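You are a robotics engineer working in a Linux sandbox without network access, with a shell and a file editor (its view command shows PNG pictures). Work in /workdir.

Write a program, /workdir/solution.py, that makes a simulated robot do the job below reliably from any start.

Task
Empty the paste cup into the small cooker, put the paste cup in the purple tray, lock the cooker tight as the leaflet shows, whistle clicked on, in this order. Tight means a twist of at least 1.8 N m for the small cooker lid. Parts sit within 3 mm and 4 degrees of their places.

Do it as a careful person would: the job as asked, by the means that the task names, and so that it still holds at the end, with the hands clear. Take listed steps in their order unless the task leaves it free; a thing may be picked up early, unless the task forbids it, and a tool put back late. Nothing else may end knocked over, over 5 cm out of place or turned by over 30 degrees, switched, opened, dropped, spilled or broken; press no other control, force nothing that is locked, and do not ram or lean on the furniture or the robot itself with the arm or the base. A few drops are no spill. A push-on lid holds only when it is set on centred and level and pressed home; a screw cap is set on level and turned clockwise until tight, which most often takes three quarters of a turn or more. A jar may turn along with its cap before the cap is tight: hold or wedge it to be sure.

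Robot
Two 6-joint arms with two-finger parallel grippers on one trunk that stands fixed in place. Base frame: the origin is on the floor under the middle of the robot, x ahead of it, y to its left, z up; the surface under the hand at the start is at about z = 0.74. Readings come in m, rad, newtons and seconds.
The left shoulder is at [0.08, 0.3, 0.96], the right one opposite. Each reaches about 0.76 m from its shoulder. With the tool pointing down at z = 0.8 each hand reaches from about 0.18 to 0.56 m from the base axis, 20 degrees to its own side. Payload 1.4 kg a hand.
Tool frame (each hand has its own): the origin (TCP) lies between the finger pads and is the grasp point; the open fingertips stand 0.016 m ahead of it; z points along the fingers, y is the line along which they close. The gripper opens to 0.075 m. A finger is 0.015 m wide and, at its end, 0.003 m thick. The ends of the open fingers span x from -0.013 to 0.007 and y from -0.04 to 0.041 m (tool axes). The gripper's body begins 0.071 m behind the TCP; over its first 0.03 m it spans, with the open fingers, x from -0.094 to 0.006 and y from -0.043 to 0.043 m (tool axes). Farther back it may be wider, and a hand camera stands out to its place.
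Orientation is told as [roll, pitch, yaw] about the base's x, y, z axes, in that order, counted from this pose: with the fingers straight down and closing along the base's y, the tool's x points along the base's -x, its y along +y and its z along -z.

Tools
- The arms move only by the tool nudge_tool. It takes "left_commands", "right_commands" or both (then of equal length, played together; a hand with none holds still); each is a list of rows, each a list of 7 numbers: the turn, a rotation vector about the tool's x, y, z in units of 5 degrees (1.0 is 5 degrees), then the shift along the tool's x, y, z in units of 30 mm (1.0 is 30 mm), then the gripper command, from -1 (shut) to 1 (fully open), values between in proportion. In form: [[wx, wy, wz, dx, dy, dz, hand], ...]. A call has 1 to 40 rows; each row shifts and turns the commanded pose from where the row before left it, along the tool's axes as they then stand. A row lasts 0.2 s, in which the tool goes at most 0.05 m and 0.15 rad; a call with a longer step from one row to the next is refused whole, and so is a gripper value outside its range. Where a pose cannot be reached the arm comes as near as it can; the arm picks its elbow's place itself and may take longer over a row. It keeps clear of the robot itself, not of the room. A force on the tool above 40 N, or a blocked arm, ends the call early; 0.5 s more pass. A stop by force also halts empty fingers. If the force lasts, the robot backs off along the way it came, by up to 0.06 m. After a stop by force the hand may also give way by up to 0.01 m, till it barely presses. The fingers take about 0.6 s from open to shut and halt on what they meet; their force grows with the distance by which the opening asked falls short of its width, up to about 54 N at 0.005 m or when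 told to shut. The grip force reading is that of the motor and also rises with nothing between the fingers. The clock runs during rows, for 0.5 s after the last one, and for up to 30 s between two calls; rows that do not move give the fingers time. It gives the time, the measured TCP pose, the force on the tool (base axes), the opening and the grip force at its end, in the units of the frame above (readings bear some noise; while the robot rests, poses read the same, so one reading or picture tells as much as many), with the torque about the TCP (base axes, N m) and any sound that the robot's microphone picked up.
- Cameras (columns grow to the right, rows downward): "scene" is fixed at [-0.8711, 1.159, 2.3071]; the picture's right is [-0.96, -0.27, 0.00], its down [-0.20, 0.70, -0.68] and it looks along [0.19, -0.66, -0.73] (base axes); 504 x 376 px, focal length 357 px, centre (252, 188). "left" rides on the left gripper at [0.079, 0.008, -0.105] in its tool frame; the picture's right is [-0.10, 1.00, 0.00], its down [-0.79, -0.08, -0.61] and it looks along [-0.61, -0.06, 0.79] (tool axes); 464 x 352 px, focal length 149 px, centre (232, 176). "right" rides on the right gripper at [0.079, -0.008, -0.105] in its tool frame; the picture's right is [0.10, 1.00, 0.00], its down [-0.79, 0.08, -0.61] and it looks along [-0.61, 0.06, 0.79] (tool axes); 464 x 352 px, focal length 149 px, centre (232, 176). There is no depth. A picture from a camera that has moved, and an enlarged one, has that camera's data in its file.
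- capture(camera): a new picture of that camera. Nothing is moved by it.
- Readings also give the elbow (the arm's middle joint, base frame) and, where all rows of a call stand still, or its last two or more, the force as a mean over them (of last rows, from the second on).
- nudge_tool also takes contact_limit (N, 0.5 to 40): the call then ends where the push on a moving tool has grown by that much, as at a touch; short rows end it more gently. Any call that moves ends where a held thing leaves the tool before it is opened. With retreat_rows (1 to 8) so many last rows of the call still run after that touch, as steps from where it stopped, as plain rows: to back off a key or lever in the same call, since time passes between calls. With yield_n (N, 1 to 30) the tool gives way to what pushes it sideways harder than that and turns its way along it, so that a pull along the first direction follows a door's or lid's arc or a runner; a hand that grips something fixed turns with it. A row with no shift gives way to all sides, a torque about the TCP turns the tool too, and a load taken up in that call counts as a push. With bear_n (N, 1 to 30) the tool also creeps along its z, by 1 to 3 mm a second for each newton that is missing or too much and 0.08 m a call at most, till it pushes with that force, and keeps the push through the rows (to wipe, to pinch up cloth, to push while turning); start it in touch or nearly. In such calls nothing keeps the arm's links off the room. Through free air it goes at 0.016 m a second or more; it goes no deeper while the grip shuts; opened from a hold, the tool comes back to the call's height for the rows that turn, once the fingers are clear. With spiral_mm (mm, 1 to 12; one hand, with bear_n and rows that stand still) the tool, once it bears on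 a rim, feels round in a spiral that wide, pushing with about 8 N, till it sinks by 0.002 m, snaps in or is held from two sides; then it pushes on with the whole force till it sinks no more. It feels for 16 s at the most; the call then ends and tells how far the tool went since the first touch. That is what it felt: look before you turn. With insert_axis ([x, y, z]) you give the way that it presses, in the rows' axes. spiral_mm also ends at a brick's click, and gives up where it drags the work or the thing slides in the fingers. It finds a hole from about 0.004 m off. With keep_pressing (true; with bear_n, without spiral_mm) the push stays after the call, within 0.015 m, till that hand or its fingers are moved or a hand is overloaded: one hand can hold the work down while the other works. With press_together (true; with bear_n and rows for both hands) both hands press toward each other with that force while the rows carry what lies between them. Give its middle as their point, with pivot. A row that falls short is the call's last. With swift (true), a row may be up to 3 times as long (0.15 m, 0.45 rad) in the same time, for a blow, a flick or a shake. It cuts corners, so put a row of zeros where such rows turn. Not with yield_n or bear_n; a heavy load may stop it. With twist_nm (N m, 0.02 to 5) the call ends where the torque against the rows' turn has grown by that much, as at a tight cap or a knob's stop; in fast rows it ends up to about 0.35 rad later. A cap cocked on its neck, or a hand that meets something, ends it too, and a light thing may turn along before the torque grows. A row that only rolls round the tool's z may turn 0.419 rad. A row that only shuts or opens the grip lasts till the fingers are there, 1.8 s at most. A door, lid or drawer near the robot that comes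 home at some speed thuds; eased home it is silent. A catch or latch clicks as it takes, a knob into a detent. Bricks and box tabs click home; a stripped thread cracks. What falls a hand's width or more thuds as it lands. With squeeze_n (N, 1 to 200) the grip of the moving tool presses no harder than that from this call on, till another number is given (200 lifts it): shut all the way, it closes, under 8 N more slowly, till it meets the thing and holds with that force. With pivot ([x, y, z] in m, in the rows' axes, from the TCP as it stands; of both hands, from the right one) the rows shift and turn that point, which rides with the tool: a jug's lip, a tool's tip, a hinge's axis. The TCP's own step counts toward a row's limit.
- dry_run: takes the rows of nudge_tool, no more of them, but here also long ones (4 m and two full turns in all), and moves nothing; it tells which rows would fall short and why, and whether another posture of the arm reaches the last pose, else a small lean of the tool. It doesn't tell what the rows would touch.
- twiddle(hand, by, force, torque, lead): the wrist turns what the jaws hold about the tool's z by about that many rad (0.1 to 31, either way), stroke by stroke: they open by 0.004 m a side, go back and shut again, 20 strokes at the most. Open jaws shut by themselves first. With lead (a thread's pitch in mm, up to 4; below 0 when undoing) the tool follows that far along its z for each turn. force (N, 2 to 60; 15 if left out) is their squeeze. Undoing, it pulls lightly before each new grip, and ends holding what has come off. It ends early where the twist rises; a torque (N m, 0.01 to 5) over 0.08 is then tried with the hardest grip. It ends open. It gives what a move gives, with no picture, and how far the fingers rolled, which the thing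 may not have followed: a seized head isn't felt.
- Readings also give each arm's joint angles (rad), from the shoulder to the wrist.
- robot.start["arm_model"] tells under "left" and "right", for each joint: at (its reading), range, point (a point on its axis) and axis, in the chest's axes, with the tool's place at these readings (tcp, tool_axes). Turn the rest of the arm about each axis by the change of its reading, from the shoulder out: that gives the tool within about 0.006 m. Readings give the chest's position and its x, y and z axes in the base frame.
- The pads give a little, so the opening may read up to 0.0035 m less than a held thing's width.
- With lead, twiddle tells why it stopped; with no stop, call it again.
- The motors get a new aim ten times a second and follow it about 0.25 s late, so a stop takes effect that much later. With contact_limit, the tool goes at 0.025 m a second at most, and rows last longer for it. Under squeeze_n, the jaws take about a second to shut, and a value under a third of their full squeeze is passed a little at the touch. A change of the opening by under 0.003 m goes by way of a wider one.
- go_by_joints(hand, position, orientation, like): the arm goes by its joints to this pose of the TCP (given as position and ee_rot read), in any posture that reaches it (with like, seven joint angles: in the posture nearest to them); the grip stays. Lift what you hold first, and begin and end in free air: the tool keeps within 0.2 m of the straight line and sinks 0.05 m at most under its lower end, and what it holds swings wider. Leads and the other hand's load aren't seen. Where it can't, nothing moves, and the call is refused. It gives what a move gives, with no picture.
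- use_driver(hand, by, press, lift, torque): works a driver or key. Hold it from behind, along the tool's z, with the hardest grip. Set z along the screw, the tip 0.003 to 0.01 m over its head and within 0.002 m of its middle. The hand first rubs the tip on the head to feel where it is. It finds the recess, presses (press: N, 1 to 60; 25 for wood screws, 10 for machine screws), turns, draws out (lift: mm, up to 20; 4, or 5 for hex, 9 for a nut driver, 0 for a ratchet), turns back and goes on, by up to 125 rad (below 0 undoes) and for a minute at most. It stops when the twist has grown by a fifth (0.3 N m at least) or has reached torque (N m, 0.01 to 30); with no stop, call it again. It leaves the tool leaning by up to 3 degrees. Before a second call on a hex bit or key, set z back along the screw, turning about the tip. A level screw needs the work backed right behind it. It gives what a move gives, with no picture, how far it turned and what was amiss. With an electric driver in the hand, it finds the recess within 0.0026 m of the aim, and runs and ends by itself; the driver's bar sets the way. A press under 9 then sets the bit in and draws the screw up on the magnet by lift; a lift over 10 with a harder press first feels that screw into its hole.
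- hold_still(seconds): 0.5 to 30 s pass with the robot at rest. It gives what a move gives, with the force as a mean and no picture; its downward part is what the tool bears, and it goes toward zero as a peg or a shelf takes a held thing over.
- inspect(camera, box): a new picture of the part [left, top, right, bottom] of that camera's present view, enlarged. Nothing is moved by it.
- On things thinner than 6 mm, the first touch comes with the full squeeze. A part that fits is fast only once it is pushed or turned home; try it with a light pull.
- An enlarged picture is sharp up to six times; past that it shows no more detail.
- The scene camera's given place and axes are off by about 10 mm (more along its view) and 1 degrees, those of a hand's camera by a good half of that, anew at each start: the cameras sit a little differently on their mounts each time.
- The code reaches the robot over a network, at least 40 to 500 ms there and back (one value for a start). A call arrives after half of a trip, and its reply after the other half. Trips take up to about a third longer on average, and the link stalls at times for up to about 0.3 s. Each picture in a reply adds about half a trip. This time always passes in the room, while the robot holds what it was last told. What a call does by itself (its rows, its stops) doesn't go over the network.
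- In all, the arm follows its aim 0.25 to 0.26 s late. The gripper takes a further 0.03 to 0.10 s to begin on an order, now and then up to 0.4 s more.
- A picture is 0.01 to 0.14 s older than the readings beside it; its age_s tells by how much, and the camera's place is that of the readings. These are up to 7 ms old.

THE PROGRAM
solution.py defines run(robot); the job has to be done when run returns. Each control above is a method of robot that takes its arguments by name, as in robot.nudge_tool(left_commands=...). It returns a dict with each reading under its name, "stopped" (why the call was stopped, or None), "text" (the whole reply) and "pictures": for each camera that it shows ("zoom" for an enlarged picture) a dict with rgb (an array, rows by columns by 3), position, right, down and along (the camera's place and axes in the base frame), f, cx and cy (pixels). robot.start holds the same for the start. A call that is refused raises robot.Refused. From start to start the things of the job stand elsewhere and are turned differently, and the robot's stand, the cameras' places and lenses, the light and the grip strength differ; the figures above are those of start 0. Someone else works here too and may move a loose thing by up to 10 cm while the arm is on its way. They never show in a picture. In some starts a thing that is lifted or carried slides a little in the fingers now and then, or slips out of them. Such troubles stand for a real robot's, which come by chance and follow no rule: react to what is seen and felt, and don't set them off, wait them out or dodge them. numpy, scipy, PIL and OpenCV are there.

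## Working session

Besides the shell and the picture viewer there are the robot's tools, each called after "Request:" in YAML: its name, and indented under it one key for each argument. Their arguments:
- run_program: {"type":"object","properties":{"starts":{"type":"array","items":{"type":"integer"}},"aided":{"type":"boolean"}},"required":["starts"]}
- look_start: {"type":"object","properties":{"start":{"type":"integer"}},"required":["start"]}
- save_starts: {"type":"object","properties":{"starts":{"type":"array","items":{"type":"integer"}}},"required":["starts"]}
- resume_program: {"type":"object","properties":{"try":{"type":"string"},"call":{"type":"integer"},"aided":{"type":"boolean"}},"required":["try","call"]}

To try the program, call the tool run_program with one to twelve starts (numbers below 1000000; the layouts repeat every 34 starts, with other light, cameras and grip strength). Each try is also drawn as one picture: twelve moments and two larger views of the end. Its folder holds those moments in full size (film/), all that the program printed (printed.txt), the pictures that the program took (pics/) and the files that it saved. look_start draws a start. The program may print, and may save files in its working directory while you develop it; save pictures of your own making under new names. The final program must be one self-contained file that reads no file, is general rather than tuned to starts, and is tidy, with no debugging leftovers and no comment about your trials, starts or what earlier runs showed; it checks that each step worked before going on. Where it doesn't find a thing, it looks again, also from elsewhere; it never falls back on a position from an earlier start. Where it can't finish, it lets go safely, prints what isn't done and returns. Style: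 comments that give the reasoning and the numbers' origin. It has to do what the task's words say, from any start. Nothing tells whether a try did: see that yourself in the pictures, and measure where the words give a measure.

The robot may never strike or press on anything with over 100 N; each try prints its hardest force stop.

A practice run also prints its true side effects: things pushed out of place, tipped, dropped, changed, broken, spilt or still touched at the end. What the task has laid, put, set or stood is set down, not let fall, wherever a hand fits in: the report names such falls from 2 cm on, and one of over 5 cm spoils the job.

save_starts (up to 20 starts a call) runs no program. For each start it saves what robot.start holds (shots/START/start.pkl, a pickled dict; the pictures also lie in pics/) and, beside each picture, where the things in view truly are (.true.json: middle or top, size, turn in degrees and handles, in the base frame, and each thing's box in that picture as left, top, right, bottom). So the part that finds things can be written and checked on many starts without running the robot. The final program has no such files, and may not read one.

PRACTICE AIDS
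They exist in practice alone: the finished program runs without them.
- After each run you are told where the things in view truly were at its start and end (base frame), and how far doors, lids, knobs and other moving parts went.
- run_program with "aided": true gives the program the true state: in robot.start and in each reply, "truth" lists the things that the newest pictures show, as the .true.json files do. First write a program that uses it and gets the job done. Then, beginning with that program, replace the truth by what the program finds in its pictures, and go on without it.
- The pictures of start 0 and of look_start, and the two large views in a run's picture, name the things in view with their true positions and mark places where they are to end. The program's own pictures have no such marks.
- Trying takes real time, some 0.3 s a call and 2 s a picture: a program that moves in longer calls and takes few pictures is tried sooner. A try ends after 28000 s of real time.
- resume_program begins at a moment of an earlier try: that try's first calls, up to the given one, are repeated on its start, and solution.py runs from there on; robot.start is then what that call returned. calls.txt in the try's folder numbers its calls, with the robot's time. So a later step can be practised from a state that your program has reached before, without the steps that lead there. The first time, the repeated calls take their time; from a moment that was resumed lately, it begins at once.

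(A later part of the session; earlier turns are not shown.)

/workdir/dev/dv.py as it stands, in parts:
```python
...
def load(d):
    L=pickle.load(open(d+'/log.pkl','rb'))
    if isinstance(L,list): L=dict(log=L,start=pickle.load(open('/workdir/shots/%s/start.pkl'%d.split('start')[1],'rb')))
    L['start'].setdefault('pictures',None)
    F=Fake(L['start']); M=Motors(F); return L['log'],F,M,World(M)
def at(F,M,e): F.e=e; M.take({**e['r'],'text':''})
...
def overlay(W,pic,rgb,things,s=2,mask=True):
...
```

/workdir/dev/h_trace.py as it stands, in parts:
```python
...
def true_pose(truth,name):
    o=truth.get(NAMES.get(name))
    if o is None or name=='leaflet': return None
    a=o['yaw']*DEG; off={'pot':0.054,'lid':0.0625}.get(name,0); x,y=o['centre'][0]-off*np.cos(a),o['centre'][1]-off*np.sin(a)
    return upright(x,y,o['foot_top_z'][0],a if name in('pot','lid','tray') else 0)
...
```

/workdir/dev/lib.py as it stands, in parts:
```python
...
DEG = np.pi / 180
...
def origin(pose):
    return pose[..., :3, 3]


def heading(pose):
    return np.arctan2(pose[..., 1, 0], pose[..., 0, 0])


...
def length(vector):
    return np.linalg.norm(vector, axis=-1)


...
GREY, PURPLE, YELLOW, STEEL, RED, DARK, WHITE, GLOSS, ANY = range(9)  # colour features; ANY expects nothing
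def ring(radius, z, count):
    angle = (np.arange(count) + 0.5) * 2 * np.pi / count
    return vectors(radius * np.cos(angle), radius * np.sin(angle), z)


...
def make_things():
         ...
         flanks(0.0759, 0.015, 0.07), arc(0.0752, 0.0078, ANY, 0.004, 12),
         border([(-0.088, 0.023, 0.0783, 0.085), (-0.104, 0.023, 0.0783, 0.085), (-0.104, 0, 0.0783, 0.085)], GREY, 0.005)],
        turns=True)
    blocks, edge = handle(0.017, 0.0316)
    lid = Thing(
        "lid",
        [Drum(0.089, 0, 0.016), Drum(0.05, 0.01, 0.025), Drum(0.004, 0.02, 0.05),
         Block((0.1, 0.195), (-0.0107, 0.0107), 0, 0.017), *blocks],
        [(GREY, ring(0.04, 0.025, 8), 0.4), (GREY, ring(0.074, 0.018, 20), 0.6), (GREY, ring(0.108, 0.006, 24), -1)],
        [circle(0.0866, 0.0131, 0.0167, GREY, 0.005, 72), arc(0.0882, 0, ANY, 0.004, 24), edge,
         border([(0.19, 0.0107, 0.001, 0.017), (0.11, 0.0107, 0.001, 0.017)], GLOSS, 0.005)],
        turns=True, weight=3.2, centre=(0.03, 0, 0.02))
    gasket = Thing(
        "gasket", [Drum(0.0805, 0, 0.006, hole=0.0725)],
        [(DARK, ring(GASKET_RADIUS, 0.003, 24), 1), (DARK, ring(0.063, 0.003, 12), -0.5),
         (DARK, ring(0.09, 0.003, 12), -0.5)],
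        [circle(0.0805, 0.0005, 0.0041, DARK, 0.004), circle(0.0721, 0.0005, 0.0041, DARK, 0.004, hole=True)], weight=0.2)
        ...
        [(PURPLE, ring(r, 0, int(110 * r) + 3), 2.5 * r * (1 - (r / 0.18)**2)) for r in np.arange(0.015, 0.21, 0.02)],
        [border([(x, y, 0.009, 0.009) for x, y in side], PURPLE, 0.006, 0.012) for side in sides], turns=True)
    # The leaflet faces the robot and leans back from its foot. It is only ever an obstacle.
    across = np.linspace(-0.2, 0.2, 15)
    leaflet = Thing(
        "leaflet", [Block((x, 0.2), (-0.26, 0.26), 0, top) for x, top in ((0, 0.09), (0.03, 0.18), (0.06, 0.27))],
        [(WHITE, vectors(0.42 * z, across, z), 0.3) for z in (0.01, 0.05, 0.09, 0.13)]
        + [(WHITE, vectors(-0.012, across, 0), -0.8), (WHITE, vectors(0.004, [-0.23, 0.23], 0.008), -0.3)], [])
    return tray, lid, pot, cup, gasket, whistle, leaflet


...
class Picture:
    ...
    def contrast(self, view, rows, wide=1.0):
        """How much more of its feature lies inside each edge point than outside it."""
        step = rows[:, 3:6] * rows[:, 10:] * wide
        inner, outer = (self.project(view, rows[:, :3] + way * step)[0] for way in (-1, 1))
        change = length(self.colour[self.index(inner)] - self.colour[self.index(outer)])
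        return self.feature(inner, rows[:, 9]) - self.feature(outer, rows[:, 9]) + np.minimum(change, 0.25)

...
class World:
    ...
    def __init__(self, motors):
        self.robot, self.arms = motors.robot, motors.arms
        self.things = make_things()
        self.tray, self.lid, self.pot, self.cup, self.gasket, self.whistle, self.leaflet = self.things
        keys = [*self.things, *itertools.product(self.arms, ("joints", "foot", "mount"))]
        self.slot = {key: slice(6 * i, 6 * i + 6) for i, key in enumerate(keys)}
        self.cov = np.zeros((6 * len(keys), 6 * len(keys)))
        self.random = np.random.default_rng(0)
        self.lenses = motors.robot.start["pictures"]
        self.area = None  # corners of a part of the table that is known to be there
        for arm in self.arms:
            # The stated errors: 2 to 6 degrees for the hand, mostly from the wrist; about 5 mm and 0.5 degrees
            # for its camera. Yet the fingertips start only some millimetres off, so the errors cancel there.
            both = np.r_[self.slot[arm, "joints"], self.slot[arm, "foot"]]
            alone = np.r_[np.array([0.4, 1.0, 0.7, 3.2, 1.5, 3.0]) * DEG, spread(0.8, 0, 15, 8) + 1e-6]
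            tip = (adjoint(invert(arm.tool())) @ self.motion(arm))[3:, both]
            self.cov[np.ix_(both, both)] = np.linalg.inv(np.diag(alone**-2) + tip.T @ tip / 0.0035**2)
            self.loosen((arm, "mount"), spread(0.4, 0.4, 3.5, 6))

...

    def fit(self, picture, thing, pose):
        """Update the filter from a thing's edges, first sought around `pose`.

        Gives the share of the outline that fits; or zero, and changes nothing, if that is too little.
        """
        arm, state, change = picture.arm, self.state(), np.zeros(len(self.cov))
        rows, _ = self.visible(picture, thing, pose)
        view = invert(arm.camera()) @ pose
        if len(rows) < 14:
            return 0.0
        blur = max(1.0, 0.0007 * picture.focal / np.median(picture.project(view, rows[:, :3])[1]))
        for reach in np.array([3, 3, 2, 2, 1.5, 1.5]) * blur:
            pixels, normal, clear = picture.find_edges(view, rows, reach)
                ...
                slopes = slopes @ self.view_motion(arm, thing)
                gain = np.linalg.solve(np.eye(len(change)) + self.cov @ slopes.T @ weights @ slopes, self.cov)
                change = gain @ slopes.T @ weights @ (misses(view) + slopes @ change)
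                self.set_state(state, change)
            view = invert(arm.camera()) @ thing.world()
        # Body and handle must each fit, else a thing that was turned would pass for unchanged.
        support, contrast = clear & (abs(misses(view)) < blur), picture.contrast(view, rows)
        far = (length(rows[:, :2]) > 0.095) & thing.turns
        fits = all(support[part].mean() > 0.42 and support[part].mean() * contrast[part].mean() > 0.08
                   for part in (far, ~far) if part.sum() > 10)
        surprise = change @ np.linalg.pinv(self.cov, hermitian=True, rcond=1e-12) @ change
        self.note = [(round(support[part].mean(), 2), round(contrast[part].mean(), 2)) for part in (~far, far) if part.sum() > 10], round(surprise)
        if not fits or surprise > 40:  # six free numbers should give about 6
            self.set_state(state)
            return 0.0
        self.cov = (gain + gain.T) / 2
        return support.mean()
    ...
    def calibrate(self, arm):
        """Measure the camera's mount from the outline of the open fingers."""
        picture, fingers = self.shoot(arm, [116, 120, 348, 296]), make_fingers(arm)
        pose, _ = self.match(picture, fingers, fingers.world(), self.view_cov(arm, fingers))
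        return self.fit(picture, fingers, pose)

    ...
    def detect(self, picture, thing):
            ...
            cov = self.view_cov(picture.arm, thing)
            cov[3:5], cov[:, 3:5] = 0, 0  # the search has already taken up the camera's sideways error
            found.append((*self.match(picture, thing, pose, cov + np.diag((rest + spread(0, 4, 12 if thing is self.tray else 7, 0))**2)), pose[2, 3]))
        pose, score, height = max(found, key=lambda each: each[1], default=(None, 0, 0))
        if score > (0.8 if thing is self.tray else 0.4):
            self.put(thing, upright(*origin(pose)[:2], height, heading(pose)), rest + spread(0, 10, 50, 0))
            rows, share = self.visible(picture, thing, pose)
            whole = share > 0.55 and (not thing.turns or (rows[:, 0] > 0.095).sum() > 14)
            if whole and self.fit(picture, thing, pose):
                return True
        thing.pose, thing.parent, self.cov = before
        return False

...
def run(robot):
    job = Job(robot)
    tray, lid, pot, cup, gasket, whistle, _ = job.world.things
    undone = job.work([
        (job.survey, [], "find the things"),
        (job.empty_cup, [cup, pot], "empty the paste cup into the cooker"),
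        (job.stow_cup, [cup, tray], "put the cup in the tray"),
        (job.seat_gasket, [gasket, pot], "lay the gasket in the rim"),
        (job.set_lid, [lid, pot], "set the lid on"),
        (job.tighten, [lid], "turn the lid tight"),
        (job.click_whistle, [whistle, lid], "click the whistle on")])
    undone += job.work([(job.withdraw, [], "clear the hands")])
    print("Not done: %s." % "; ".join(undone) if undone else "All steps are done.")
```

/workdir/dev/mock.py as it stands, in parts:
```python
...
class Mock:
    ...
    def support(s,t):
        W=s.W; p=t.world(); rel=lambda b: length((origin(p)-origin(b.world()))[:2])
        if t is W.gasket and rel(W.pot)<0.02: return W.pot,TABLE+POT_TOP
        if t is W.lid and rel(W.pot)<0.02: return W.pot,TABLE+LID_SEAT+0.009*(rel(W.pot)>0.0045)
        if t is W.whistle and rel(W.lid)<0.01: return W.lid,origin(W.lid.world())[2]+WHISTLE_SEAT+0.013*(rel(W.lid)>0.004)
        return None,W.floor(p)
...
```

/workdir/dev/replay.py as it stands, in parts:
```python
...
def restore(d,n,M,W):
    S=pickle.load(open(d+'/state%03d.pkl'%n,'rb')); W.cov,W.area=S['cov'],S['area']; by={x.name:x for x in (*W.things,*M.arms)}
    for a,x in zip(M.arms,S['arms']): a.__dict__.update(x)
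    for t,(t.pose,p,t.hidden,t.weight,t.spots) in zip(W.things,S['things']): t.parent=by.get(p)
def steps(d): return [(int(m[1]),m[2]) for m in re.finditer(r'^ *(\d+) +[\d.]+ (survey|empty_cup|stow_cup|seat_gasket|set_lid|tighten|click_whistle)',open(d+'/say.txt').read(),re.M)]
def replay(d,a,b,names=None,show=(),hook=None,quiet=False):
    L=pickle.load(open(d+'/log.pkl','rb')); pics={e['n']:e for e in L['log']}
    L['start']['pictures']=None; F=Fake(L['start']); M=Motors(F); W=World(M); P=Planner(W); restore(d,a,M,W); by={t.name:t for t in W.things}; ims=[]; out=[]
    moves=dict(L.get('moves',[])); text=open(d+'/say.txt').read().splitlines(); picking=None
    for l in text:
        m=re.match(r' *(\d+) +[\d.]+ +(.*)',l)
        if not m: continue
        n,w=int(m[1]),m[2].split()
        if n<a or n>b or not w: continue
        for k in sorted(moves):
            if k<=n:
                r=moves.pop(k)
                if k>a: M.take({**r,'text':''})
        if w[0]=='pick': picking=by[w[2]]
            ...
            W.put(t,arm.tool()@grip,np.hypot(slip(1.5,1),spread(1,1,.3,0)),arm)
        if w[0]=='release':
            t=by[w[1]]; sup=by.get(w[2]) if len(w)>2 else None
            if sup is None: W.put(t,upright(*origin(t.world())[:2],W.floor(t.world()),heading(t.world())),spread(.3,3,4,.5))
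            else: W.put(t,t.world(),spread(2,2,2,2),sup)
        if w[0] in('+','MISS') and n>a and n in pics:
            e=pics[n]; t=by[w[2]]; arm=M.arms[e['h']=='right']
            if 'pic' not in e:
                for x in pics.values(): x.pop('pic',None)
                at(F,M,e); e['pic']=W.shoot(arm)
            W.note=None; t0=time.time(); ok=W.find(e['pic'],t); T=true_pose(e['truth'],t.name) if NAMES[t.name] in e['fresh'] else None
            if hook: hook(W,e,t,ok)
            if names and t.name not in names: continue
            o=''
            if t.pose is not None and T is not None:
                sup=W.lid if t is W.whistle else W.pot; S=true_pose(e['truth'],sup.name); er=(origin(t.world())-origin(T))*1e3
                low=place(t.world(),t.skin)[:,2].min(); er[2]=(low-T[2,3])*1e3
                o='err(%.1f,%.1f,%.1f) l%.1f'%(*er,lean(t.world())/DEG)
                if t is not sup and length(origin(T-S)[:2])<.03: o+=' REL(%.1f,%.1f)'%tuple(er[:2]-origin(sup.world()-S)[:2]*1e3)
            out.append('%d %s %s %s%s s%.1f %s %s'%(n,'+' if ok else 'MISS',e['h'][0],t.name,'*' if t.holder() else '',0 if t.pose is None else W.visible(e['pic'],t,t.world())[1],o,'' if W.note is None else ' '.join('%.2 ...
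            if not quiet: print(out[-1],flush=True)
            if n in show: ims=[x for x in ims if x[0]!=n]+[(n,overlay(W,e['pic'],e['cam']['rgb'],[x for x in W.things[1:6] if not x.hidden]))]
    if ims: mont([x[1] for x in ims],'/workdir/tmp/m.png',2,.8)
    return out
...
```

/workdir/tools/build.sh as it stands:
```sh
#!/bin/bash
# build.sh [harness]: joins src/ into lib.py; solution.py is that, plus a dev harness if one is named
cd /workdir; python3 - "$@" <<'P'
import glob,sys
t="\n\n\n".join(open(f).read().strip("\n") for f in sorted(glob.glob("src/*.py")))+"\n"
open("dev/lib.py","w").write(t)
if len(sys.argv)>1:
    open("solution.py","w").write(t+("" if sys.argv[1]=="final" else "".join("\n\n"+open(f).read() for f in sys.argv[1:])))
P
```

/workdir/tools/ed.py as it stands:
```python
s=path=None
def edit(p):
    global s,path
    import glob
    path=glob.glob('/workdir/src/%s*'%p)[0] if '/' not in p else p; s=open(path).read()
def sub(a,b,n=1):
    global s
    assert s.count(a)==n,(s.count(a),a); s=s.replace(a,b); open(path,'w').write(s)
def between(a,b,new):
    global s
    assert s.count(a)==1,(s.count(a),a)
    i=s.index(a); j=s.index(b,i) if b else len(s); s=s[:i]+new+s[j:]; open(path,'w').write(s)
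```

```bash
cd /workdir && PYTHONPATH=tools python3 - <<'E'
from ed import *
edit('30')
sub("[(GREY, ring(0.04, 0.025, 8), 0.4), (GREY, ring(0.074, 0.018, 20), 0.6), (GREY, ring(0.108, 0.006, 24), -1)]",
    "[(GREY, ring(0.035, 0.025, 8), 0.5), (GREY, ring(0.064, 0.02, 20), 0.5), (GREY, ring(0.105, 0.006, 24), -1)]")
sub("return tray, lid, pot, cup,","return tray, pot, lid, cup,")
edit('40')
sub("self.tray, self.lid, self.pot, self.cup","self.tray, self.pot, self.lid, self.cup")
sub("def fit(self, picture, thing, pose):","def fit(self, picture, thing, pose, least=(0.42, 0.08)):")
sub('''        Gives the share of the outline that fits; or zero, and changes nothing, if that is too little.
''','''        Gives the share of the outline that fits; or zero, and changes nothing, if that share, or its
        product with the contrast, is below the `least`.
''')
sub("support[part].mean() > 0.42 and support[part].mean() * contrast[part].mean() > 0.08","support[part].mean() > least[0] and support[part].mean() * contrast[part].mean() > least[1]")
sub('''            if whole and self.fit(picture, thing, pose):
''','''            # The best of a whole picture fits by chance to some degree, so a new find must fit well.
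            if whole and self.fit(picture, thing, pose, (0.62, 0.22)):
''')
edit('70')
sub("tray, lid, pot, cup, gasket, whistle, _ =","tray, pot, lid, cup, gasket, whistle, _ =")
edit('/workdir/dev/replay.py')
sub("restore(d,a,M,W); by=","a and restore(d,a,M,W); by=")
sub("    for l in text:\n","""    if not a:
        for e in L['log'][:2]: at(F,M,e); W.calibrate(M.arms[e['h']=='right'])
        W.leaflet.pose=true_pose(L['log'][-1]['truth'],'leaflet')
    for l in text:
""")
sub("for x in pics.values(): x.pop('pic',None)\n                at(F,M,e);","for x in pics.values(): x.pop('pic',None)\n                at(F,M,e);")
sub("            W.note=None; t0=","            if SKIP and SKIP(W,e,t): continue\n            W.note=None; t0=")
sub("def steps(d)","SKIP=None\ndef steps(d)")
E
grep -n "tray, lid, pot\|things\[" dev/*.py tmp/t1.py | cut -c1-150; tools/build.sh; export OMP_NUM_THREADS=1 OPENBLAS_NUM_THREADS=1; time (python3 dev/replay.py 026_start5 0 215 lid,whistle,gasket > tmp/a.txt 2>&1 & python3 dev/replay.py 026_start0 0 260 lid,whistle,gasket > tmp/b.txt 2>&1; wait); grep -v "MISS.* s0.[0-3]" tmp/a.txt | cut -c1-100
```

```text
dev/lib.py:572:    return tray, lid, pot, cup, gasket, whistle, leaflet
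dev/lib.py:1840:    tray, lid, pot, cup, gasket, whistle, _ = job.world.things
dev/replay.py:55:            if n in show: ims=[x for x in ims if x[0]!=n]+[(n,overlay(W,e['pic'],e['cam']['rgb'],[x for x in W.things[1:6] if not x.h
tmp/t1.py:11:        for t in [W.leaflet]*(W.leaflet.pose is None)+list(W.things[:6]):
4 + r lid s0.9 err(40.5,10.0,-0.1) l0.0 0.66/0.62 0.86/0.59 !4
5 + l gasket s1.0 err(4.4,1.9,-1.2) l0.1 0.97/0.67 !0
7 + r lid s0.9 err(16.9,1.1,-0.3) l0.2 0.96/0.78 0.73/1.00 !14
7 + r gasket s1.0 err(0.2,0.9,0.3) l0.5 0.82/0.48 !1
9 + l lid s0.5 err(9.5,-2.6,-0.2) l0.1 1.00/0.85 0.79/0.46 !2
9 + l gasket s1.0 err(0.6,0.2,0.5) l0.4 0.98/0.64 !3
9 + l whistle s0.9 err(1.7,0.6,-0.0) l0.0 0.96/0.64 !0
23 + l lid s0.9 err(6.9,-2.5,-0.2) l0.2 0.94/0.71 0.88/0.81 !3
23 + l gasket s0.8 err(1.3,-1.3,1.0) l0.2 0.89/0.77 !5
34 + l gasket s0.5 err(1.3,-0.9,0.6) l0.1 1.00/0.79 !3
34 + l whistle s0.9 err(2.2,-0.6,-0.0) l0.1 0.98/0.83 !0
43 + l gasket s0.8 err(2.2,-0.3,0.6) l0.1 1.00/0.80 !2
43 + l whistle s0.9 err(2.9,-0.2,-0.0) l0.1 0.91/0.81 !0
47 + r gasket s0.7 err(2.7,0.3,0.7) l0.1 0.91/0.67 !8
47 + r whistle s0.9 err(2.8,-0.0,0.2) l0.1 0.91/0.78 !4
49 + r gasket s0.9 err(2.4,0.1,0.5) l0.1 0.62/0.76 !1
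56 + r gasket* s0.8 err(4.4,-3.4,0.2) l1.4 0.59/1.11 !3
59 + l gasket* s0.5 err(3.6,-1.5,-0.7) l1.0 REL(-0.8,-1.7) 1.00/0.88 !6
60 + r gasket* s0.8 err(3.4,-1.3,-1.6) l1.7 REL(-0.9,-1.5) 0.57/1.09 !0
64 + l gasket* s0.5 err(4.2,-2.1,0.7) l2.0 REL(0.0,-2.2) 0.97/0.85 !3
65 + r gasket* s0.8 err(6.0,0.4,1.7) l1.8 REL(0.9,0.2) 0.90/0.87 !0
69 + l gasket s0.9 err(6.0,7.2,5.3) l5.6 REL(1.0,6.8) 0.94/0.80 !40
70 MISS r gasket s0.8 err(6.2,7.2,5.1) l5.6 REL(1.1,7.6) 0.39/0.33 !9
72 + r lid s0.7 err(5.2,-1.4,-0.2) l0.1 0.87/0.83 0.90/0.65 !12
74 + r lid s0.6 err(5.5,-1.4,-0.2) l0.2 0.73/0.78 0.73/0.68 !1
78 + r lid* s0.4 err(7.4,-2.7,-2.5) l1.8 0.59/0.45 0.40/1.14 !1
81 + l lid* s0.8 err(0.4,-2.2,4.1) l4.3 REL(-4.4,-2.5) 0.84/0.59 0.89/0.78 !2
81 MISS l gasket s0.4 err(5.5,7.6,5.0) l5.7 REL(1.0,7.7) 0.91/0.63 !70
82 + r lid* s0.4 err(-0.0,-1.1,2.6) l4.6 REL(-4.6,-1.0) 0.54/0.55 0.81/0.83 !0
87 + l lid* s0.7 err(1.8,-0.4,2.1) l1.8 REL(-2.6,-0.1) 0.86/0.68 1.00/0.87 !6
88 + r lid* s0.4 err(1.9,0.0,3.2) l1.6 REL(-2.5,0.4) 0.61/0.54 0.57/0.89 !1
91 + l lid* s0.7 err(2.1,4.1,3.7) l2.6 REL(-2.2,4.6) 0.81/0.69 1.00/0.89 !3
96 + l whistle s0.9 err(2.2,-0.9,0.2) l0.1 0.93/0.43 !3
97 + r lid* s0.4 err(5.2,2.9,3.1) l1.8 0.82/0.49 0.95/1.16 !3
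100 + l lid* s0.8 err(3.1,0.6,3.9) l0.9 REL(-1.1,0.7) 0.86/0.57 0.92/0.86 !2
100 MISS l gasket s0.4 err(5.3,8.5,5.0) l5.7 REL(1.0,8.7) 0.93/0.67 !48
101 + r lid* s0.4 err(2.2,0.9,0.5) l1.2 REL(-2.1,1.1) 0.78/0.55 0.90/0.78 !1
105 + l lid* s0.8 err(1.5,0.8,0.9) l2.7 REL(-2.8,1.0) 0.87/0.62 1.00/0.89 !2
106 + r lid* s0.4 err(1.6,1.2,1.2) l2.7 REL(-2.7,1.3) 0.80/0.61 1.00/0.77 !1
109 + l lid* s0.8 err(3.5,-0.3,1.1) l0.8 REL(-1.1,0.0) 0.88/0.60 1.00/0.89 !3
110 + r lid* s0.4 err(3.5,0.2,0.8) l1.1 REL(-1.5,0.3) 0.76/0.44 0.33/0.83 !1
113 + l lid* s0.8 err(4.6,0.4,1.9) l1.3 REL(-0.7,0.7) 0.88/0.61 1.00/0.88 !3
114 + r lid* s0.4 err(4.7,0.8,2.0) l1.5 REL(-0.7,1.5) 0.71/0.41 0.62/0.75 !1
118 + l lid* s0.8 err(3.8,0.2,0.8) l0.5 REL(-1.5,0.8) 0.87/0.61 1.00/0.89 !2
119 + r lid* s0.4 err(5.1,0.7,0.9) l1.4 REL(-0.1,1.3) 0.75/0.49 0.55/0.75 !1
123 + l lid* s0.6 err(3.7,-1.7,-4.5) l1.3 REL(-1.6,-0.9) 0.59/0.45 1.00/0.88 !1
127 + l lid s0.6 err(5.5,-0.9,-1.7) l0.7 REL(0.5,-0.4) 0.81/0.70 1.00/0.88 !14
130 + l lid s0.6 err(2.5,5.1,-1.5) l0.7 REL(-2.5,5.8) 0.56/0.25 0.80/0.17 !4
134 + r lid s0.7 err(6.0,0.5,-0.4) l0.3 REL(0.9,1.0) 0.83/0.67 0.90/0.67 !4
134 + r whistle s0.9 err(1.8,-1.1,0.1) l0.1 0.89/0.37 !0
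136 MISS l lid s0.6 err(5.8,1.1,0.2) l0.1 REL(0.7,1.6) 0.54/0.24 0.45/0.18 !0
138 MISS r lid s0.6 err(5.8,1.1,0.2) l0.1 REL(0.7,1.6) 0.46/0.33 0.27/0.50 !8
158 + r lid s0.4 err(5.1,0.9,1.6) l0.2 REL(-0.0,0.5) 0.87/0.83 !2
162 MISS r lid s0.7 err(4.3,0.6,1.6) l0.2 REL(-0.7,0.2) 0.76/0.56 0.22/0.13 !1
162 + r whistle s0.9 err(1.5,-0.6,0.1) l0.1 0.93/0.28 !6
164 + l lid s0.6 err(-0.7,11.5,1.5) l0.3 REL(-5.4,11.4) 0.43/0.20 0.80/0.22 !38
166 MISS r lid s0.6 err(-0.7,11.5,1.5) l0.3 REL(-5.4,11.4) 0.33/0.36 0.14/0.36 !18
186 + r lid s0.7 err(4.1,-0.2,1.2) l0.4 REL(-1.5,-1.2) 0.98/0.90 0.57/0.72 !9
188 + l lid s0.6 err(3.9,0.7,0.8) l0.2 REL(-1.8,-0.3) 0.83/0.21 0.88/0.19 !3
188 + l whistle s0.9 err(1.6,-0.1,0.1) l0.1 0.94/0.88 !1
190 + l whistle s0.9 err(2.1,0.2,0.0) l0.1 0.96/0.76 !7
194 + l whistle* s0.5 err(2.4,0.5,0.4) l0.7 0.97/0.66 !3
198 + r lid s0.8 err(4.2,1.3,0.5) l0.1 REL(-1.6,0.7) 0.69/0.69 0.75/0.49 !1
199 + l whistle* s0.5 err(1.2,-0.8,2.8) l1.8 REL(-2.9,-2.0) 0.97/0.60 !0
204 + r lid s0.7 err(4.6,1.1,0.4) l0.1 REL(-1.3,0.7) 0.49/0.64 0.67/0.51 !1
205 + l whistle* s0.5 err(1.0,-3.0,2.0) l0.9 REL(-3.6,-4.1) 1.00/0.84 !0
207 + r lid s0.7 err(4.7,1.2,0.4) l0.1 REL(-1.2,0.7) 0.33/0.66 0.69/0.52 !4
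208 + l whistle* s0.5 err(1.2,-3.4,1.6) l1.8 REL(-3.5,-4.6) 0.87/0.57 !0
real	0m59.702s
user	1m46.884s
sys	0m2.982s
```

```bash
cd /workdir && export OMP_NUM_THREADS=1 OPENBLAS_NUM_THREADS=1; python3 dev/replay.py 026_start5 0 215 none -v 69,70,87,130,204,205; grep -v "MISS.* s0.[0-3]" tmp/b.txt | cut -c1-100 | grep -v "^[0-9]* + . \(gasket\|whistle\|lid\) s.* l0.[0-3] [01]"
```

```text
4 + r gasket s1.0 err(-1.7,3.5,-1.3) l0.5 0.94/0.58 !0
6 MISS r gasket s0.4 err(3.2,-0.2,-1.6) l0.6 0.36/0.25 !11
51 + l gasket* s0.5 err(35.2,-148.5,-42.4) l24.1 REL(34.4,-145.6) 0.62/0.33 !21
55 + l gasket* s0.3 err(36.7,-144.6,-54.0) l28.0 REL(35.8,-141.7) 0.61/0.47 !15
59 + l gasket* s0.4 err(36.8,-144.5,-53.4) l27.4 REL(35.9,-141.9) 0.61/0.30 !3
64 MISS l gasket s0.6 err(40.2,-143.9,-38.2) l27.4 REL(38.8,-142.2) 
74 + r lid* s0.4 err(-0.2,-2.1,-3.9) l2.9 0.54/0.59 0.73/0.51 !1
78 + l lid* s0.7 err(-2.0,-3.7,0.1) l2.8 REL(-4.4,-1.4) 0.68/0.47 0.88/0.69 !1
79 + r lid* s0.4 err(-1.0,-2.1,1.5) l2.1 REL(-3.7,1.1) 0.66/0.33 0.45/0.58 !12
82 + l lid* s0.7 err(0.3,-1.8,-0.2) l1.2 REL(-2.1,1.4) 0.80/0.50 0.97/0.79 !1
83 + r lid* s0.4 err(1.3,-2.0,-1.5) l1.9 REL(-1.2,0.9) 0.86/0.35 0.76/0.70 !0
86 + l lid* s0.7 err(-0.2,-2.4,-2.0) l0.3 REL(-2.7,0.5) 0.85/0.50 0.97/0.82 !3
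90 + l lid s0.9 err(0.8,-1.7,-1.8) l0.3 REL(-1.7,1.2) 0.84/0.64 0.98/0.87 !0
95 + r lid s0.8 err(0.2,-1.0,-1.7) l0.4 REL(-2.3,1.9) 0.88/0.48 0.58/0.66 !1
97 + l lid s0.6 err(2.9,2.5,-1.9) l0.5 REL(0.2,5.3) 0.52/0.23 0.71/0.18 !3
101 + r lid s0.8 err(0.0,-0.9,-1.0) l0.2 REL(-2.8,1.9) 0.85/0.50 0.50/0.72 !2
103 + l lid s0.7 err(2.1,-3.6,-1.5) l0.6 REL(-0.8,-0.9) 0.44/0.20 0.58/0.18 !3
105 MISS r lid s0.7 err(2.1,-3.6,-1.5) l0.6 REL(-0.8,-0.9) 0.43/0.28 0.14/0.47 !3
127 MISS r lid s0.6 err(5.7,-3.0,-0.4) l0.6 REL(0.3,-1.6) 0.87/0.42 0.11/0.17 !3
137 + r whistle* s0.5 err(0.8,-2.5,-0.5) l3.3 1.00/0.71 !1
140 MISS l lid s0.9 err(5.4,-3.3,-0.5) l0.6 REL(0.3,-1.7) 0.74/0.51 0.10/0.03 !5
141 + r whistle* s0.5 err(0.9,-2.4,-1.2) l2.3 REL(-4.5,0.9) 1.00/0.78 !1
143 MISS l lid s0.9 err(5.5,-3.3,-0.5) l0.6 REL(0.3,-1.7) 0.80/0.52 0.00/0.00 !2
144 MISS r lid s0.5 err(5.5,-3.3,-0.5) l0.6 REL(0.3,-1.7) 0.41/0.38 !8
144 + r whistle* s0.5 err(1.3,-1.5,-1.6) l5.6 REL(-4.2,1.7) 1.00/0.61 !1
148 MISS l lid s0.8 err(5.5,-3.3,-0.5) l0.6 REL(0.3,-1.7) 0.59/0.51 0.00/0.03 !2
149 MISS r lid s0.5 err(5.5,-3.3,-0.5) l0.6 REL(0.3,-1.7) 0.30/0.38 !2
149 + r whistle* s0.5 err(0.6,-0.5,-1.5) l4.4 REL(-4.9,2.8) 0.97/0.63 !0
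159 MISS l lid s0.8 err(6.9,-2.9,-0.6) l0.7 REL(1.7,-1.3) 0.78/0.44 0.33/0.05 !2
160 + r whistle* s0.5 err(1.3,-3.3,-2.1) l4.2 0.97/0.72 !0
163 MISS l lid s0.9 err(7.0,-2.8,-0.7) l0.6 REL(1.8,-1.3) 0.76/0.51 0.06/0.03 !2
164 + r whistle* s0.5 err(-0.6,-2.2,-1.8) l1.8 REL(-7.6,0.6) 0.97/0.87 !0
166 MISS l lid s0.8 err(7.0,-2.8,-0.7) l0.6 REL(1.8,-1.3) 0.80/0.48 0.00/-0.01 !2
167 + r lid s0.5 err(2.4,-3.6,-3.0) l2.1 REL(-2.7,-2.3) 0.56/0.42 !8
167 + r whistle* s0.5 err(0.4,-3.7,-2.4) l0.5 REL(-2.0,-0.0) 1.00/0.54 !1
169 MISS l lid s0.8 err(2.4,-3.6,-3.0) l2.1 REL(-2.7,-2.3) 0.51/0.52 0.00/0.02 !6
170 + r lid s0.5 err(2.4,-4.0,-3.1) l2.2 REL(-2.7,-2.6) 0.36/0.45 !4
170 + r whistle* s0.5 err(0.6,-3.3,-2.9) l1.2 REL(-1.8,0.7) 0.97/0.48 !0
173 MISS l lid s0.8 err(2.4,-4.0,-3.1) l2.2 REL(-2.7,-2.6) 0.44/0.49 0.00/-0.00 !3
174 + r lid s0.5 err(2.1,-4.3,-3.1) l2.2 REL(-3.0,-2.9) 0.49/0.43 !1
174 + r whistle* s0.5 err(0.4,-3.7,-2.1) l0.5 REL(-1.7,0.6) 0.97/0.47 !0
177 MISS l lid s0.8 err(2.1,-4.3,-3.1) l2.2 REL(-3.0,-2.9) 0.56/0.50 0.00/-0.01 !7
178 + r lid s0.5 err(2.1,-4.2,-3.1) l2.2 REL(-3.0,-2.8) 0.50/0.47 !3
178 + r whistle* s0.5 err(-0.3,-4.0,-2.6) l1.9 REL(-2.4,0.2) 1.00/0.65 !0
188 MISS l lid s0.8 err(2.2,-4.2,-3.1) l2.2 REL(-3.0,-2.8) 0.83/0.44 0.29/0.06 !3
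189 + r whistle* s0.5 err(-1.7,-3.8,-3.6) l5.9 1.00/0.76 !0
192 MISS l lid s0.9 err(2.2,-4.2,-3.1) l2.2 REL(-3.0,-2.9) 0.76/0.50 0.04/0.03 !4
193 + r whistle* s0.5 err(-0.2,-4.4,-2.0) l4.0 REL(-2.4,-0.2) 0.97/0.85 !1
199 MISS l lid s0.8 err(2.2,-4.2,-3.1) l2.2 REL(-3.0,-2.9) 0.26/0.51 0.00/0.05 !2
200 + r lid s0.5 err(1.1,-3.7,-3.0) l2.2 REL(-4.0,-2.4) 0.57/0.49 !2
200 + r whistle* s0.5 err(0.1,-4.5,-3.3) l3.1 REL(-1.0,-0.7) 0.97/0.75 !0
210 MISS l lid s0.8 err(1.2,-3.7,-3.0) l2.3 REL(-4.0,-2.4) 0.76/0.43 0.31/0.06 !2
211 + r whistle* s0.5 err(-1.3,-4.0,-3.2) l5.6 0.93/0.81 !1
214 MISS l lid s0.9 err(1.2,-3.7,-3.0) l2.3 REL(-4.0,-2.4) 0.76/0.51 0.08/-0.01 !6
215 + r whistle* s0.5 err(-0.5,-4.7,-2.9) l4.7 REL(-1.6,-0.9) 0.94/0.84 !1
218 MISS l lid s0.8 err(1.2,-3.7,-3.0) l2.3 REL(-4.0,-2.4) 0.72/0.49 0.00/-0.01 !9
219 + r lid s0.5 err(1.1,-3.7,-3.0) l2.3 REL(-4.0,-2.4) 0.41/0.51 !2
219 + r whistle* s0.5 err(0.0,-4.2,-3.8) l3.7 REL(-1.1,-0.5) 0.94/0.56 !0
226 + l whistle s0.9 err(-2.9,2.3,16.2) l2.5 REL(-3.3,0.9) 0.64/0.86 !13
226 MISS l lid s0.9 err(0.4,1.4,-3.7) l2.3 REL(-4.9,2.5) 0.23/0.50 0.00/0.03 !13
```

View /workdir/tmp/m.png

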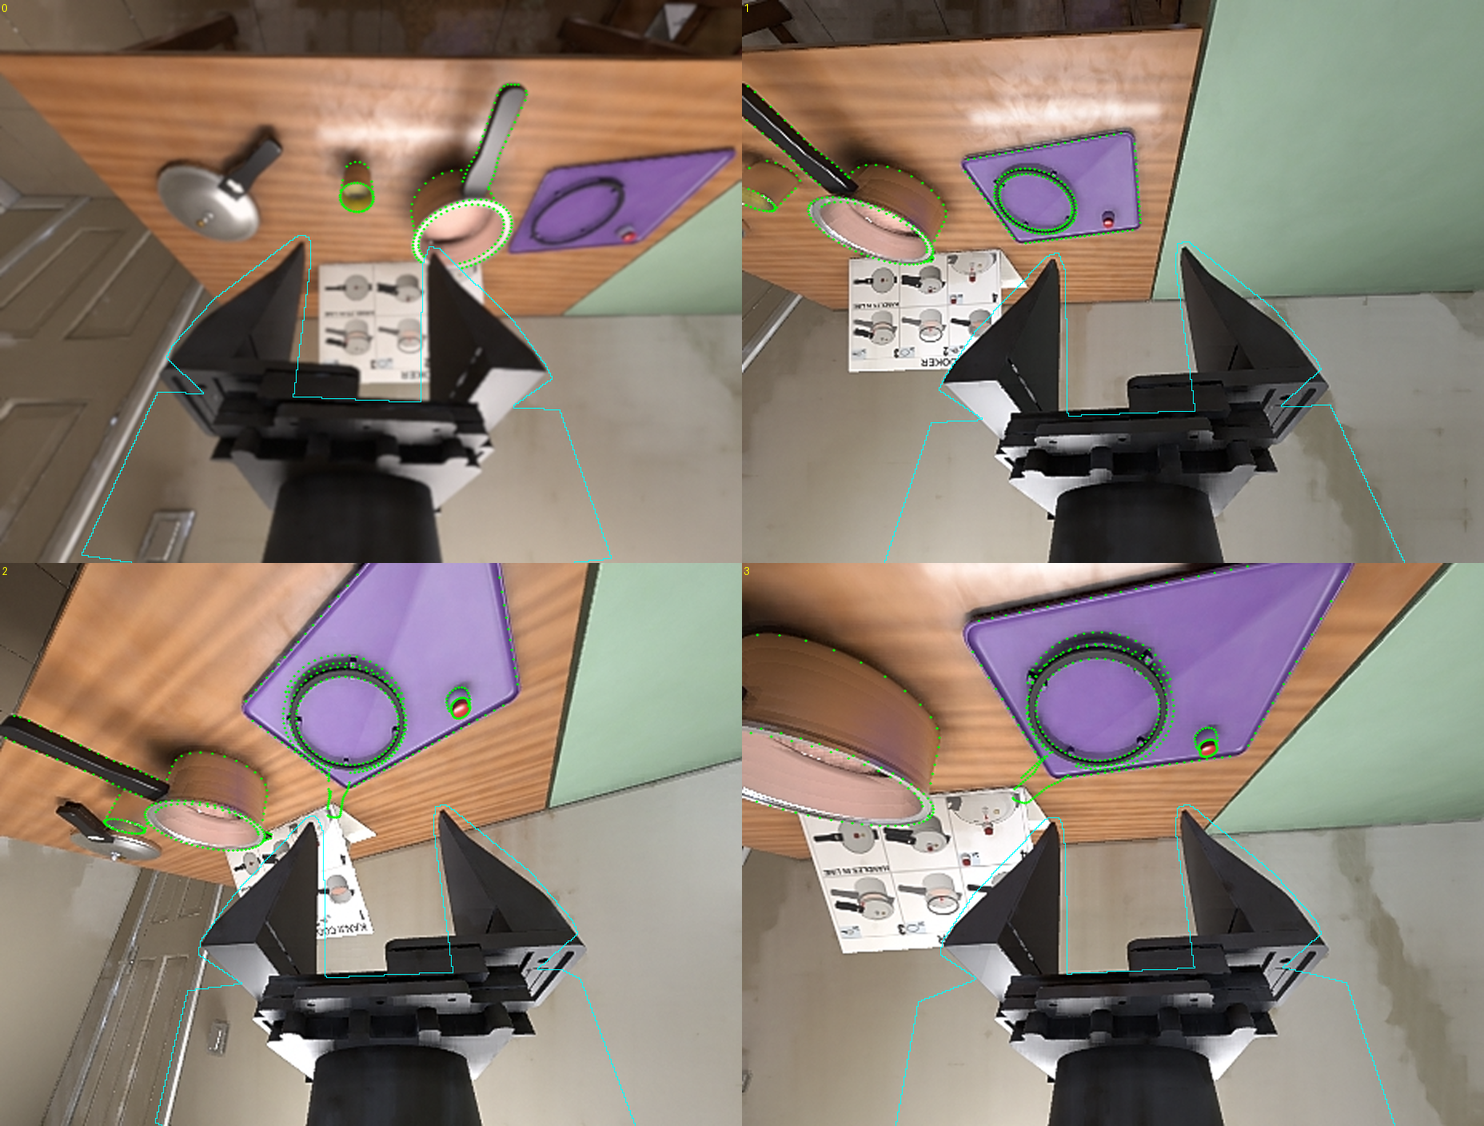

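```bash
cd /workdir && PYTHONPATH=tools python3 - <<'E'
from ed import *
edit('/workdir/dev/replay.py')
l="            if n in show: ims=[x for x in ims if x[0]!=n]+[(n,overlay(W,e['pic'],e['cam']['rgb'],[x for x in W.things[1:6] if not x.hidden]))]\n"
sub(l,"")
sub("            if names and t.name not in names: continue\n",l+"            if names and t.name not in names: continue\n")
E
export OMP_NUM_THREADS=1 OPENBLAS_NUM_THREADS=1; python3 dev/replay.py 026_start5 0 215 none -v 69,70,87,130,204,205
```

```text
(no output)
```

View /workdir/tmp/m.png

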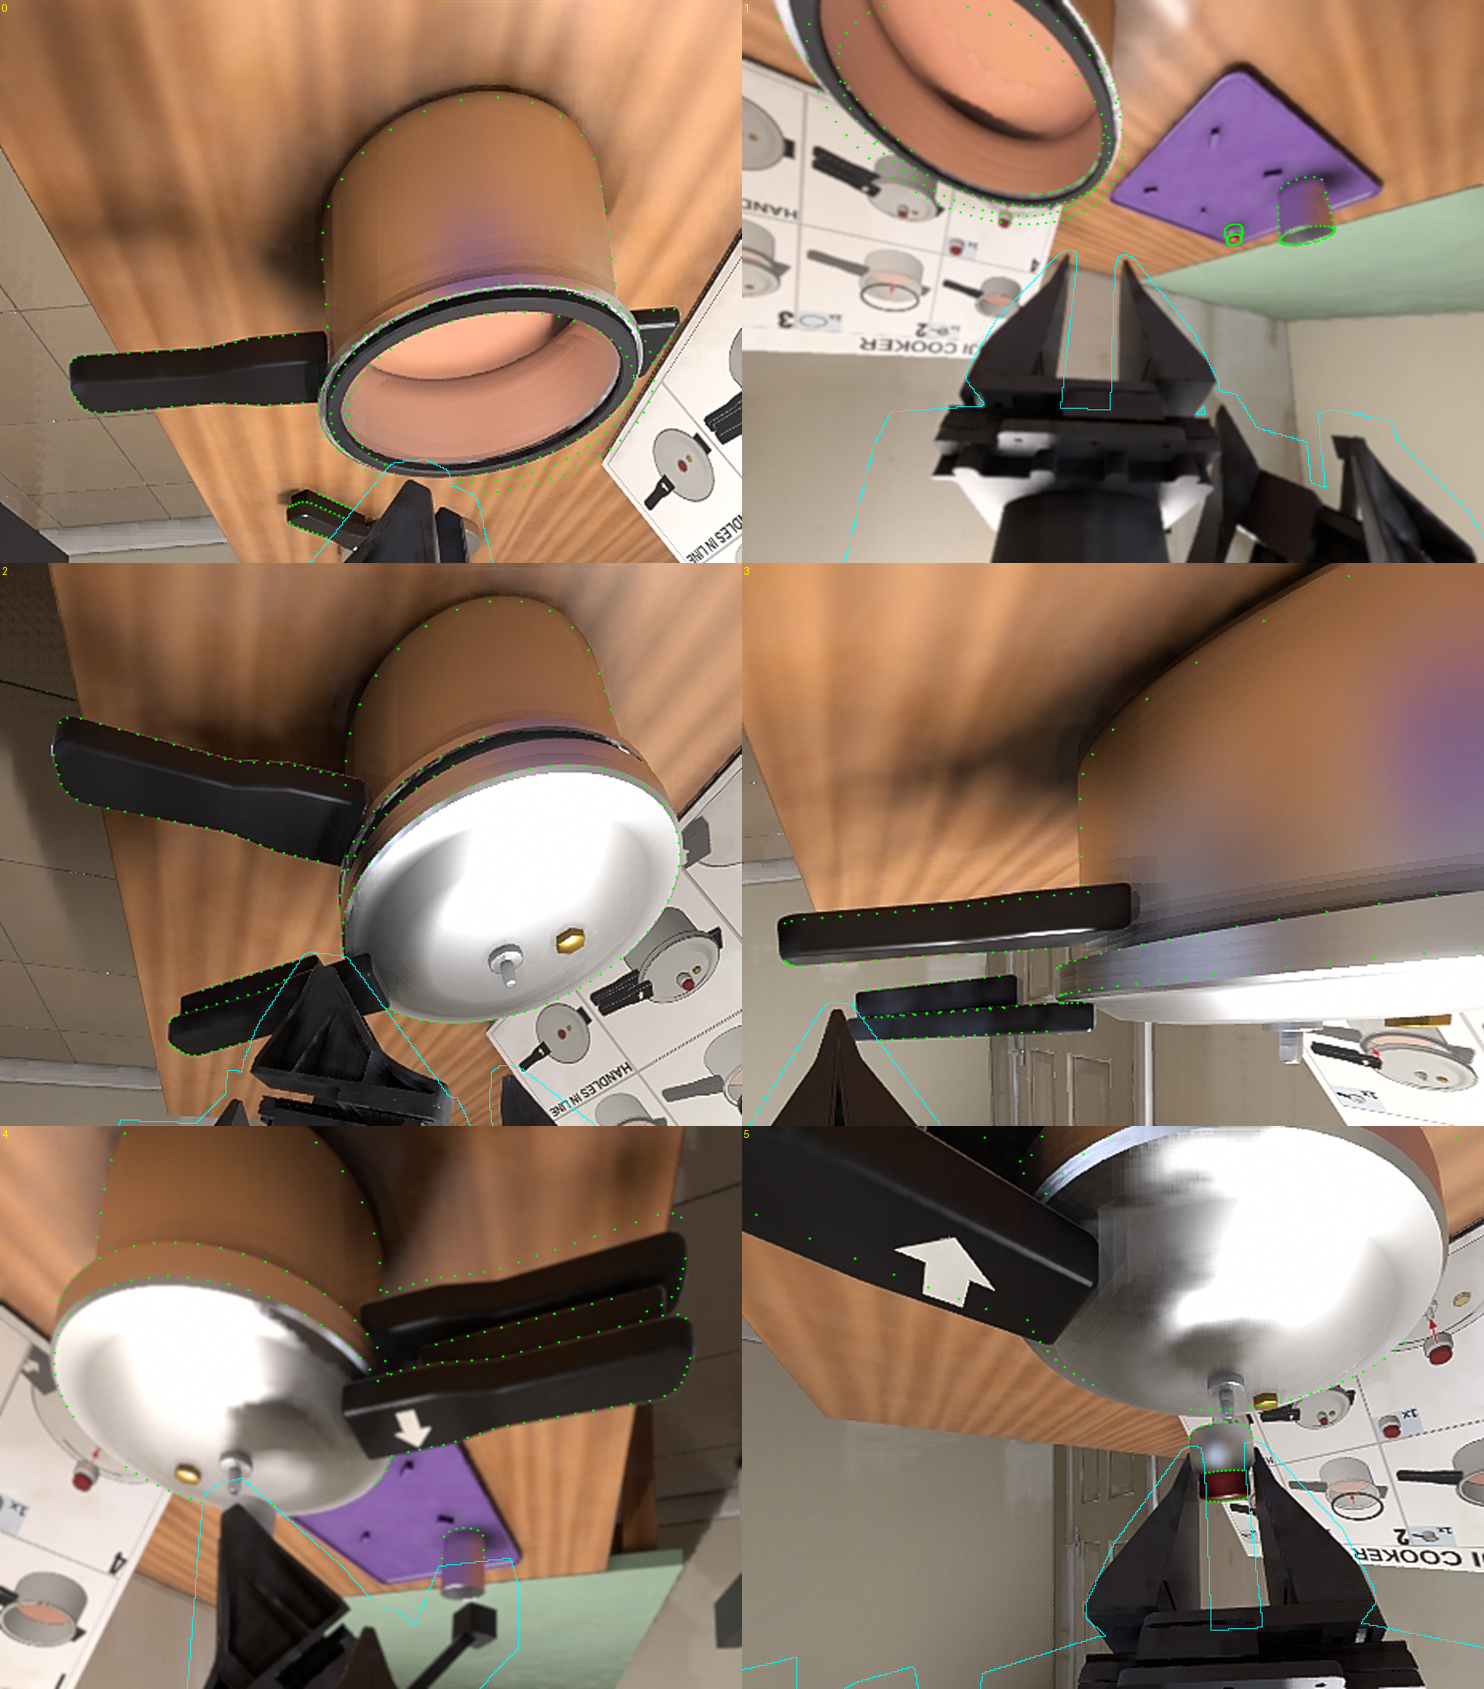

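```bash
cd /workdir && cat > tmp/e9.py <<'E'
import sys; sys.path[:0]=['dev']
from replay import *
for d in '026_start0 026_start2 026_start4 026_start5'.split():
    L=pickle.load(open('runs/%s/log.pkl'%d,'rb')); last=None
    for e in L['log']:
        if {'small cooker','small cooker lid'}<=set(e['fresh']):
            a,b=true_pose(e['truth'],'lid'),true_pose(e['truth'],'pot'); r=(origin(a-b)*1e3).round(1)
            if length(r[:2])<20 and (last is None or abs(r-last).max()>.6): print(d,e['n'],r,'yaw lid %.0f pot %.0f tilt %.1f'%(heading(a)/DEG,heading(b)/DEG,e['truth']['small cooker lid']['tilt']),e['truth']['small cooker lid']['size']); last=r
E
python3 tmp/e9.py
```

```text
026_start0 78 [  4.4  -2.5 144. ] yaw lid -174 pot 150 tilt 3.0 [0.304, 0.179, 0.05]
026_start0 82 [  4.4   0.5 117. ] yaw lid -174 pot 150 tilt 1.0 [0.304, 0.179, 0.05]
026_start0 86 [ 1.4 -0.5 98. ] yaw lid -174 pot 150 tilt 0.0 [0.304, 0.179, 0.05]
026_start0 90 [ 1.3 -1.4 98. ] yaw lid -173 pot 150 tilt 0.0 [0.304, 0.179, 0.05]
026_start0 127 [ 0.1 -0.6 97. ] yaw lid 147 pot 147 tilt 0.0 [0.304, 0.179, 0.05]
026_start2 76 [  2.4  -4.5 144. ] yaw lid -174 pot 150 tilt 2.0 [0.304, 0.179, 0.05]
026_start2 77 [  1.4  -3.5 144. ] yaw lid -174 pot 150 tilt 2.0 [0.304, 0.179, 0.05]
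026_start2 80 [  2.5  -3.6 114. ] yaw lid -175 pot 150 tilt 1.0 [0.304, 0.179, 0.05]
026_start2 86 [  3.5  -2.6 102. ] yaw lid -175 pot 150 tilt 5.0 [0.304, 0.179, 0.05]
026_start2 91 [  3.4   1.5 114. ] yaw lid -174 pot 150 tilt 2.0 [0.304, 0.179, 0.05]
026_start2 95 [  4.4   0.5 113. ] yaw lid -174 pot 150 tilt 2.0 [0.304, 0.179, 0.05]
026_start2 96 [  4.4  -0.5 113. ] yaw lid -174 pot 150 tilt 2.0 [0.304, 0.179, 0.05]
026_start2 99 [ 1.4 -0.5 98. ] yaw lid -174 pot 150 tilt 0.0 [0.304, 0.179, 0.05]
026_start2 103 [ 0.7 -1.2 98. ] yaw lid 178 pot 150 tilt 0.0 [0.304, 0.179, 0.05]
026_start4 82 [  7.4  -3.5 149. ] yaw lid -174 pot 150 tilt 1.0 [0.304, 0.179, 0.05]
026_start4 86 [  3.4  -0.5 116. ] yaw lid -174 pot 150 tilt 1.0 [0.304, 0.179, 0.05]
026_start4 87 [  2.4  -0.5 116. ] yaw lid -174 pot 150 tilt 1.0 [0.304, 0.179, 0.05]
026_start4 90 [ 0.4  0.5 98. ] yaw lid -174 pot 150 tilt 0.0 [0.304, 0.179, 0.05]
026_start4 94 [ 0.1 -0.5 98. ] yaw lid 176 pot 149 tilt 0.0 [0.304, 0.179, 0.05]
026_start5 81 [  3.2  -7.2 128. ] yaw lid -145 pot 179 tilt 5.0 [0.304, 0.179, 0.05]
026_start5 82 [  4.2  -7.2 128. ] yaw lid -145 pot 179 tilt 5.0 [0.304, 0.179, 0.05]
026_start5 87 [  7.2  -4.2 109. ] yaw lid -145 pot 179 tilt 2.0 [0.304, 0.179, 0.05]
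026_start5 91 [  6.2  -5.2 102. ] yaw lid -145 pot 179 tilt 2.0 [0.304, 0.179, 0.05]
026_start5 100 [  3.2  -1.2 143. ] yaw lid -145 pot 179 tilt 1.0 [0.304, 0.179, 0.05]
026_start5 105 [  5.6   0.7 115. ] yaw lid -144 pot 179 tilt 3.0 [0.304, 0.179, 0.05]
026_start5 109 [  6.8  -3.1 113. ] yaw lid -146 pot 179 tilt 1.0 [0.304, 0.179, 0.05]
026_start5 113 [  4.8  -1.1 112. ] yaw lid -146 pot 179 tilt 2.0 [0.304, 0.179, 0.05]
026_start5 118 [  2.6  -0.3 119. ] yaw lid -144 pot 179 tilt 1.0 [0.304, 0.179, 0.05]
026_start5 123 [ 0.9  0.6 98. ] yaw lid -143 pot 179 tilt 0.0 [0.304, 0.179, 0.05]
026_start5 127 [ 0.7 -0.8 98. ] yaw lid -151 pot 179 tilt 0.0 [0.304, 0.179, 0.05]
026_start5 158 [ 0.5  0.1 97. ] yaw lid -178 pot 179 tilt 0.0 [0.304, 0.179, 0.05]
```

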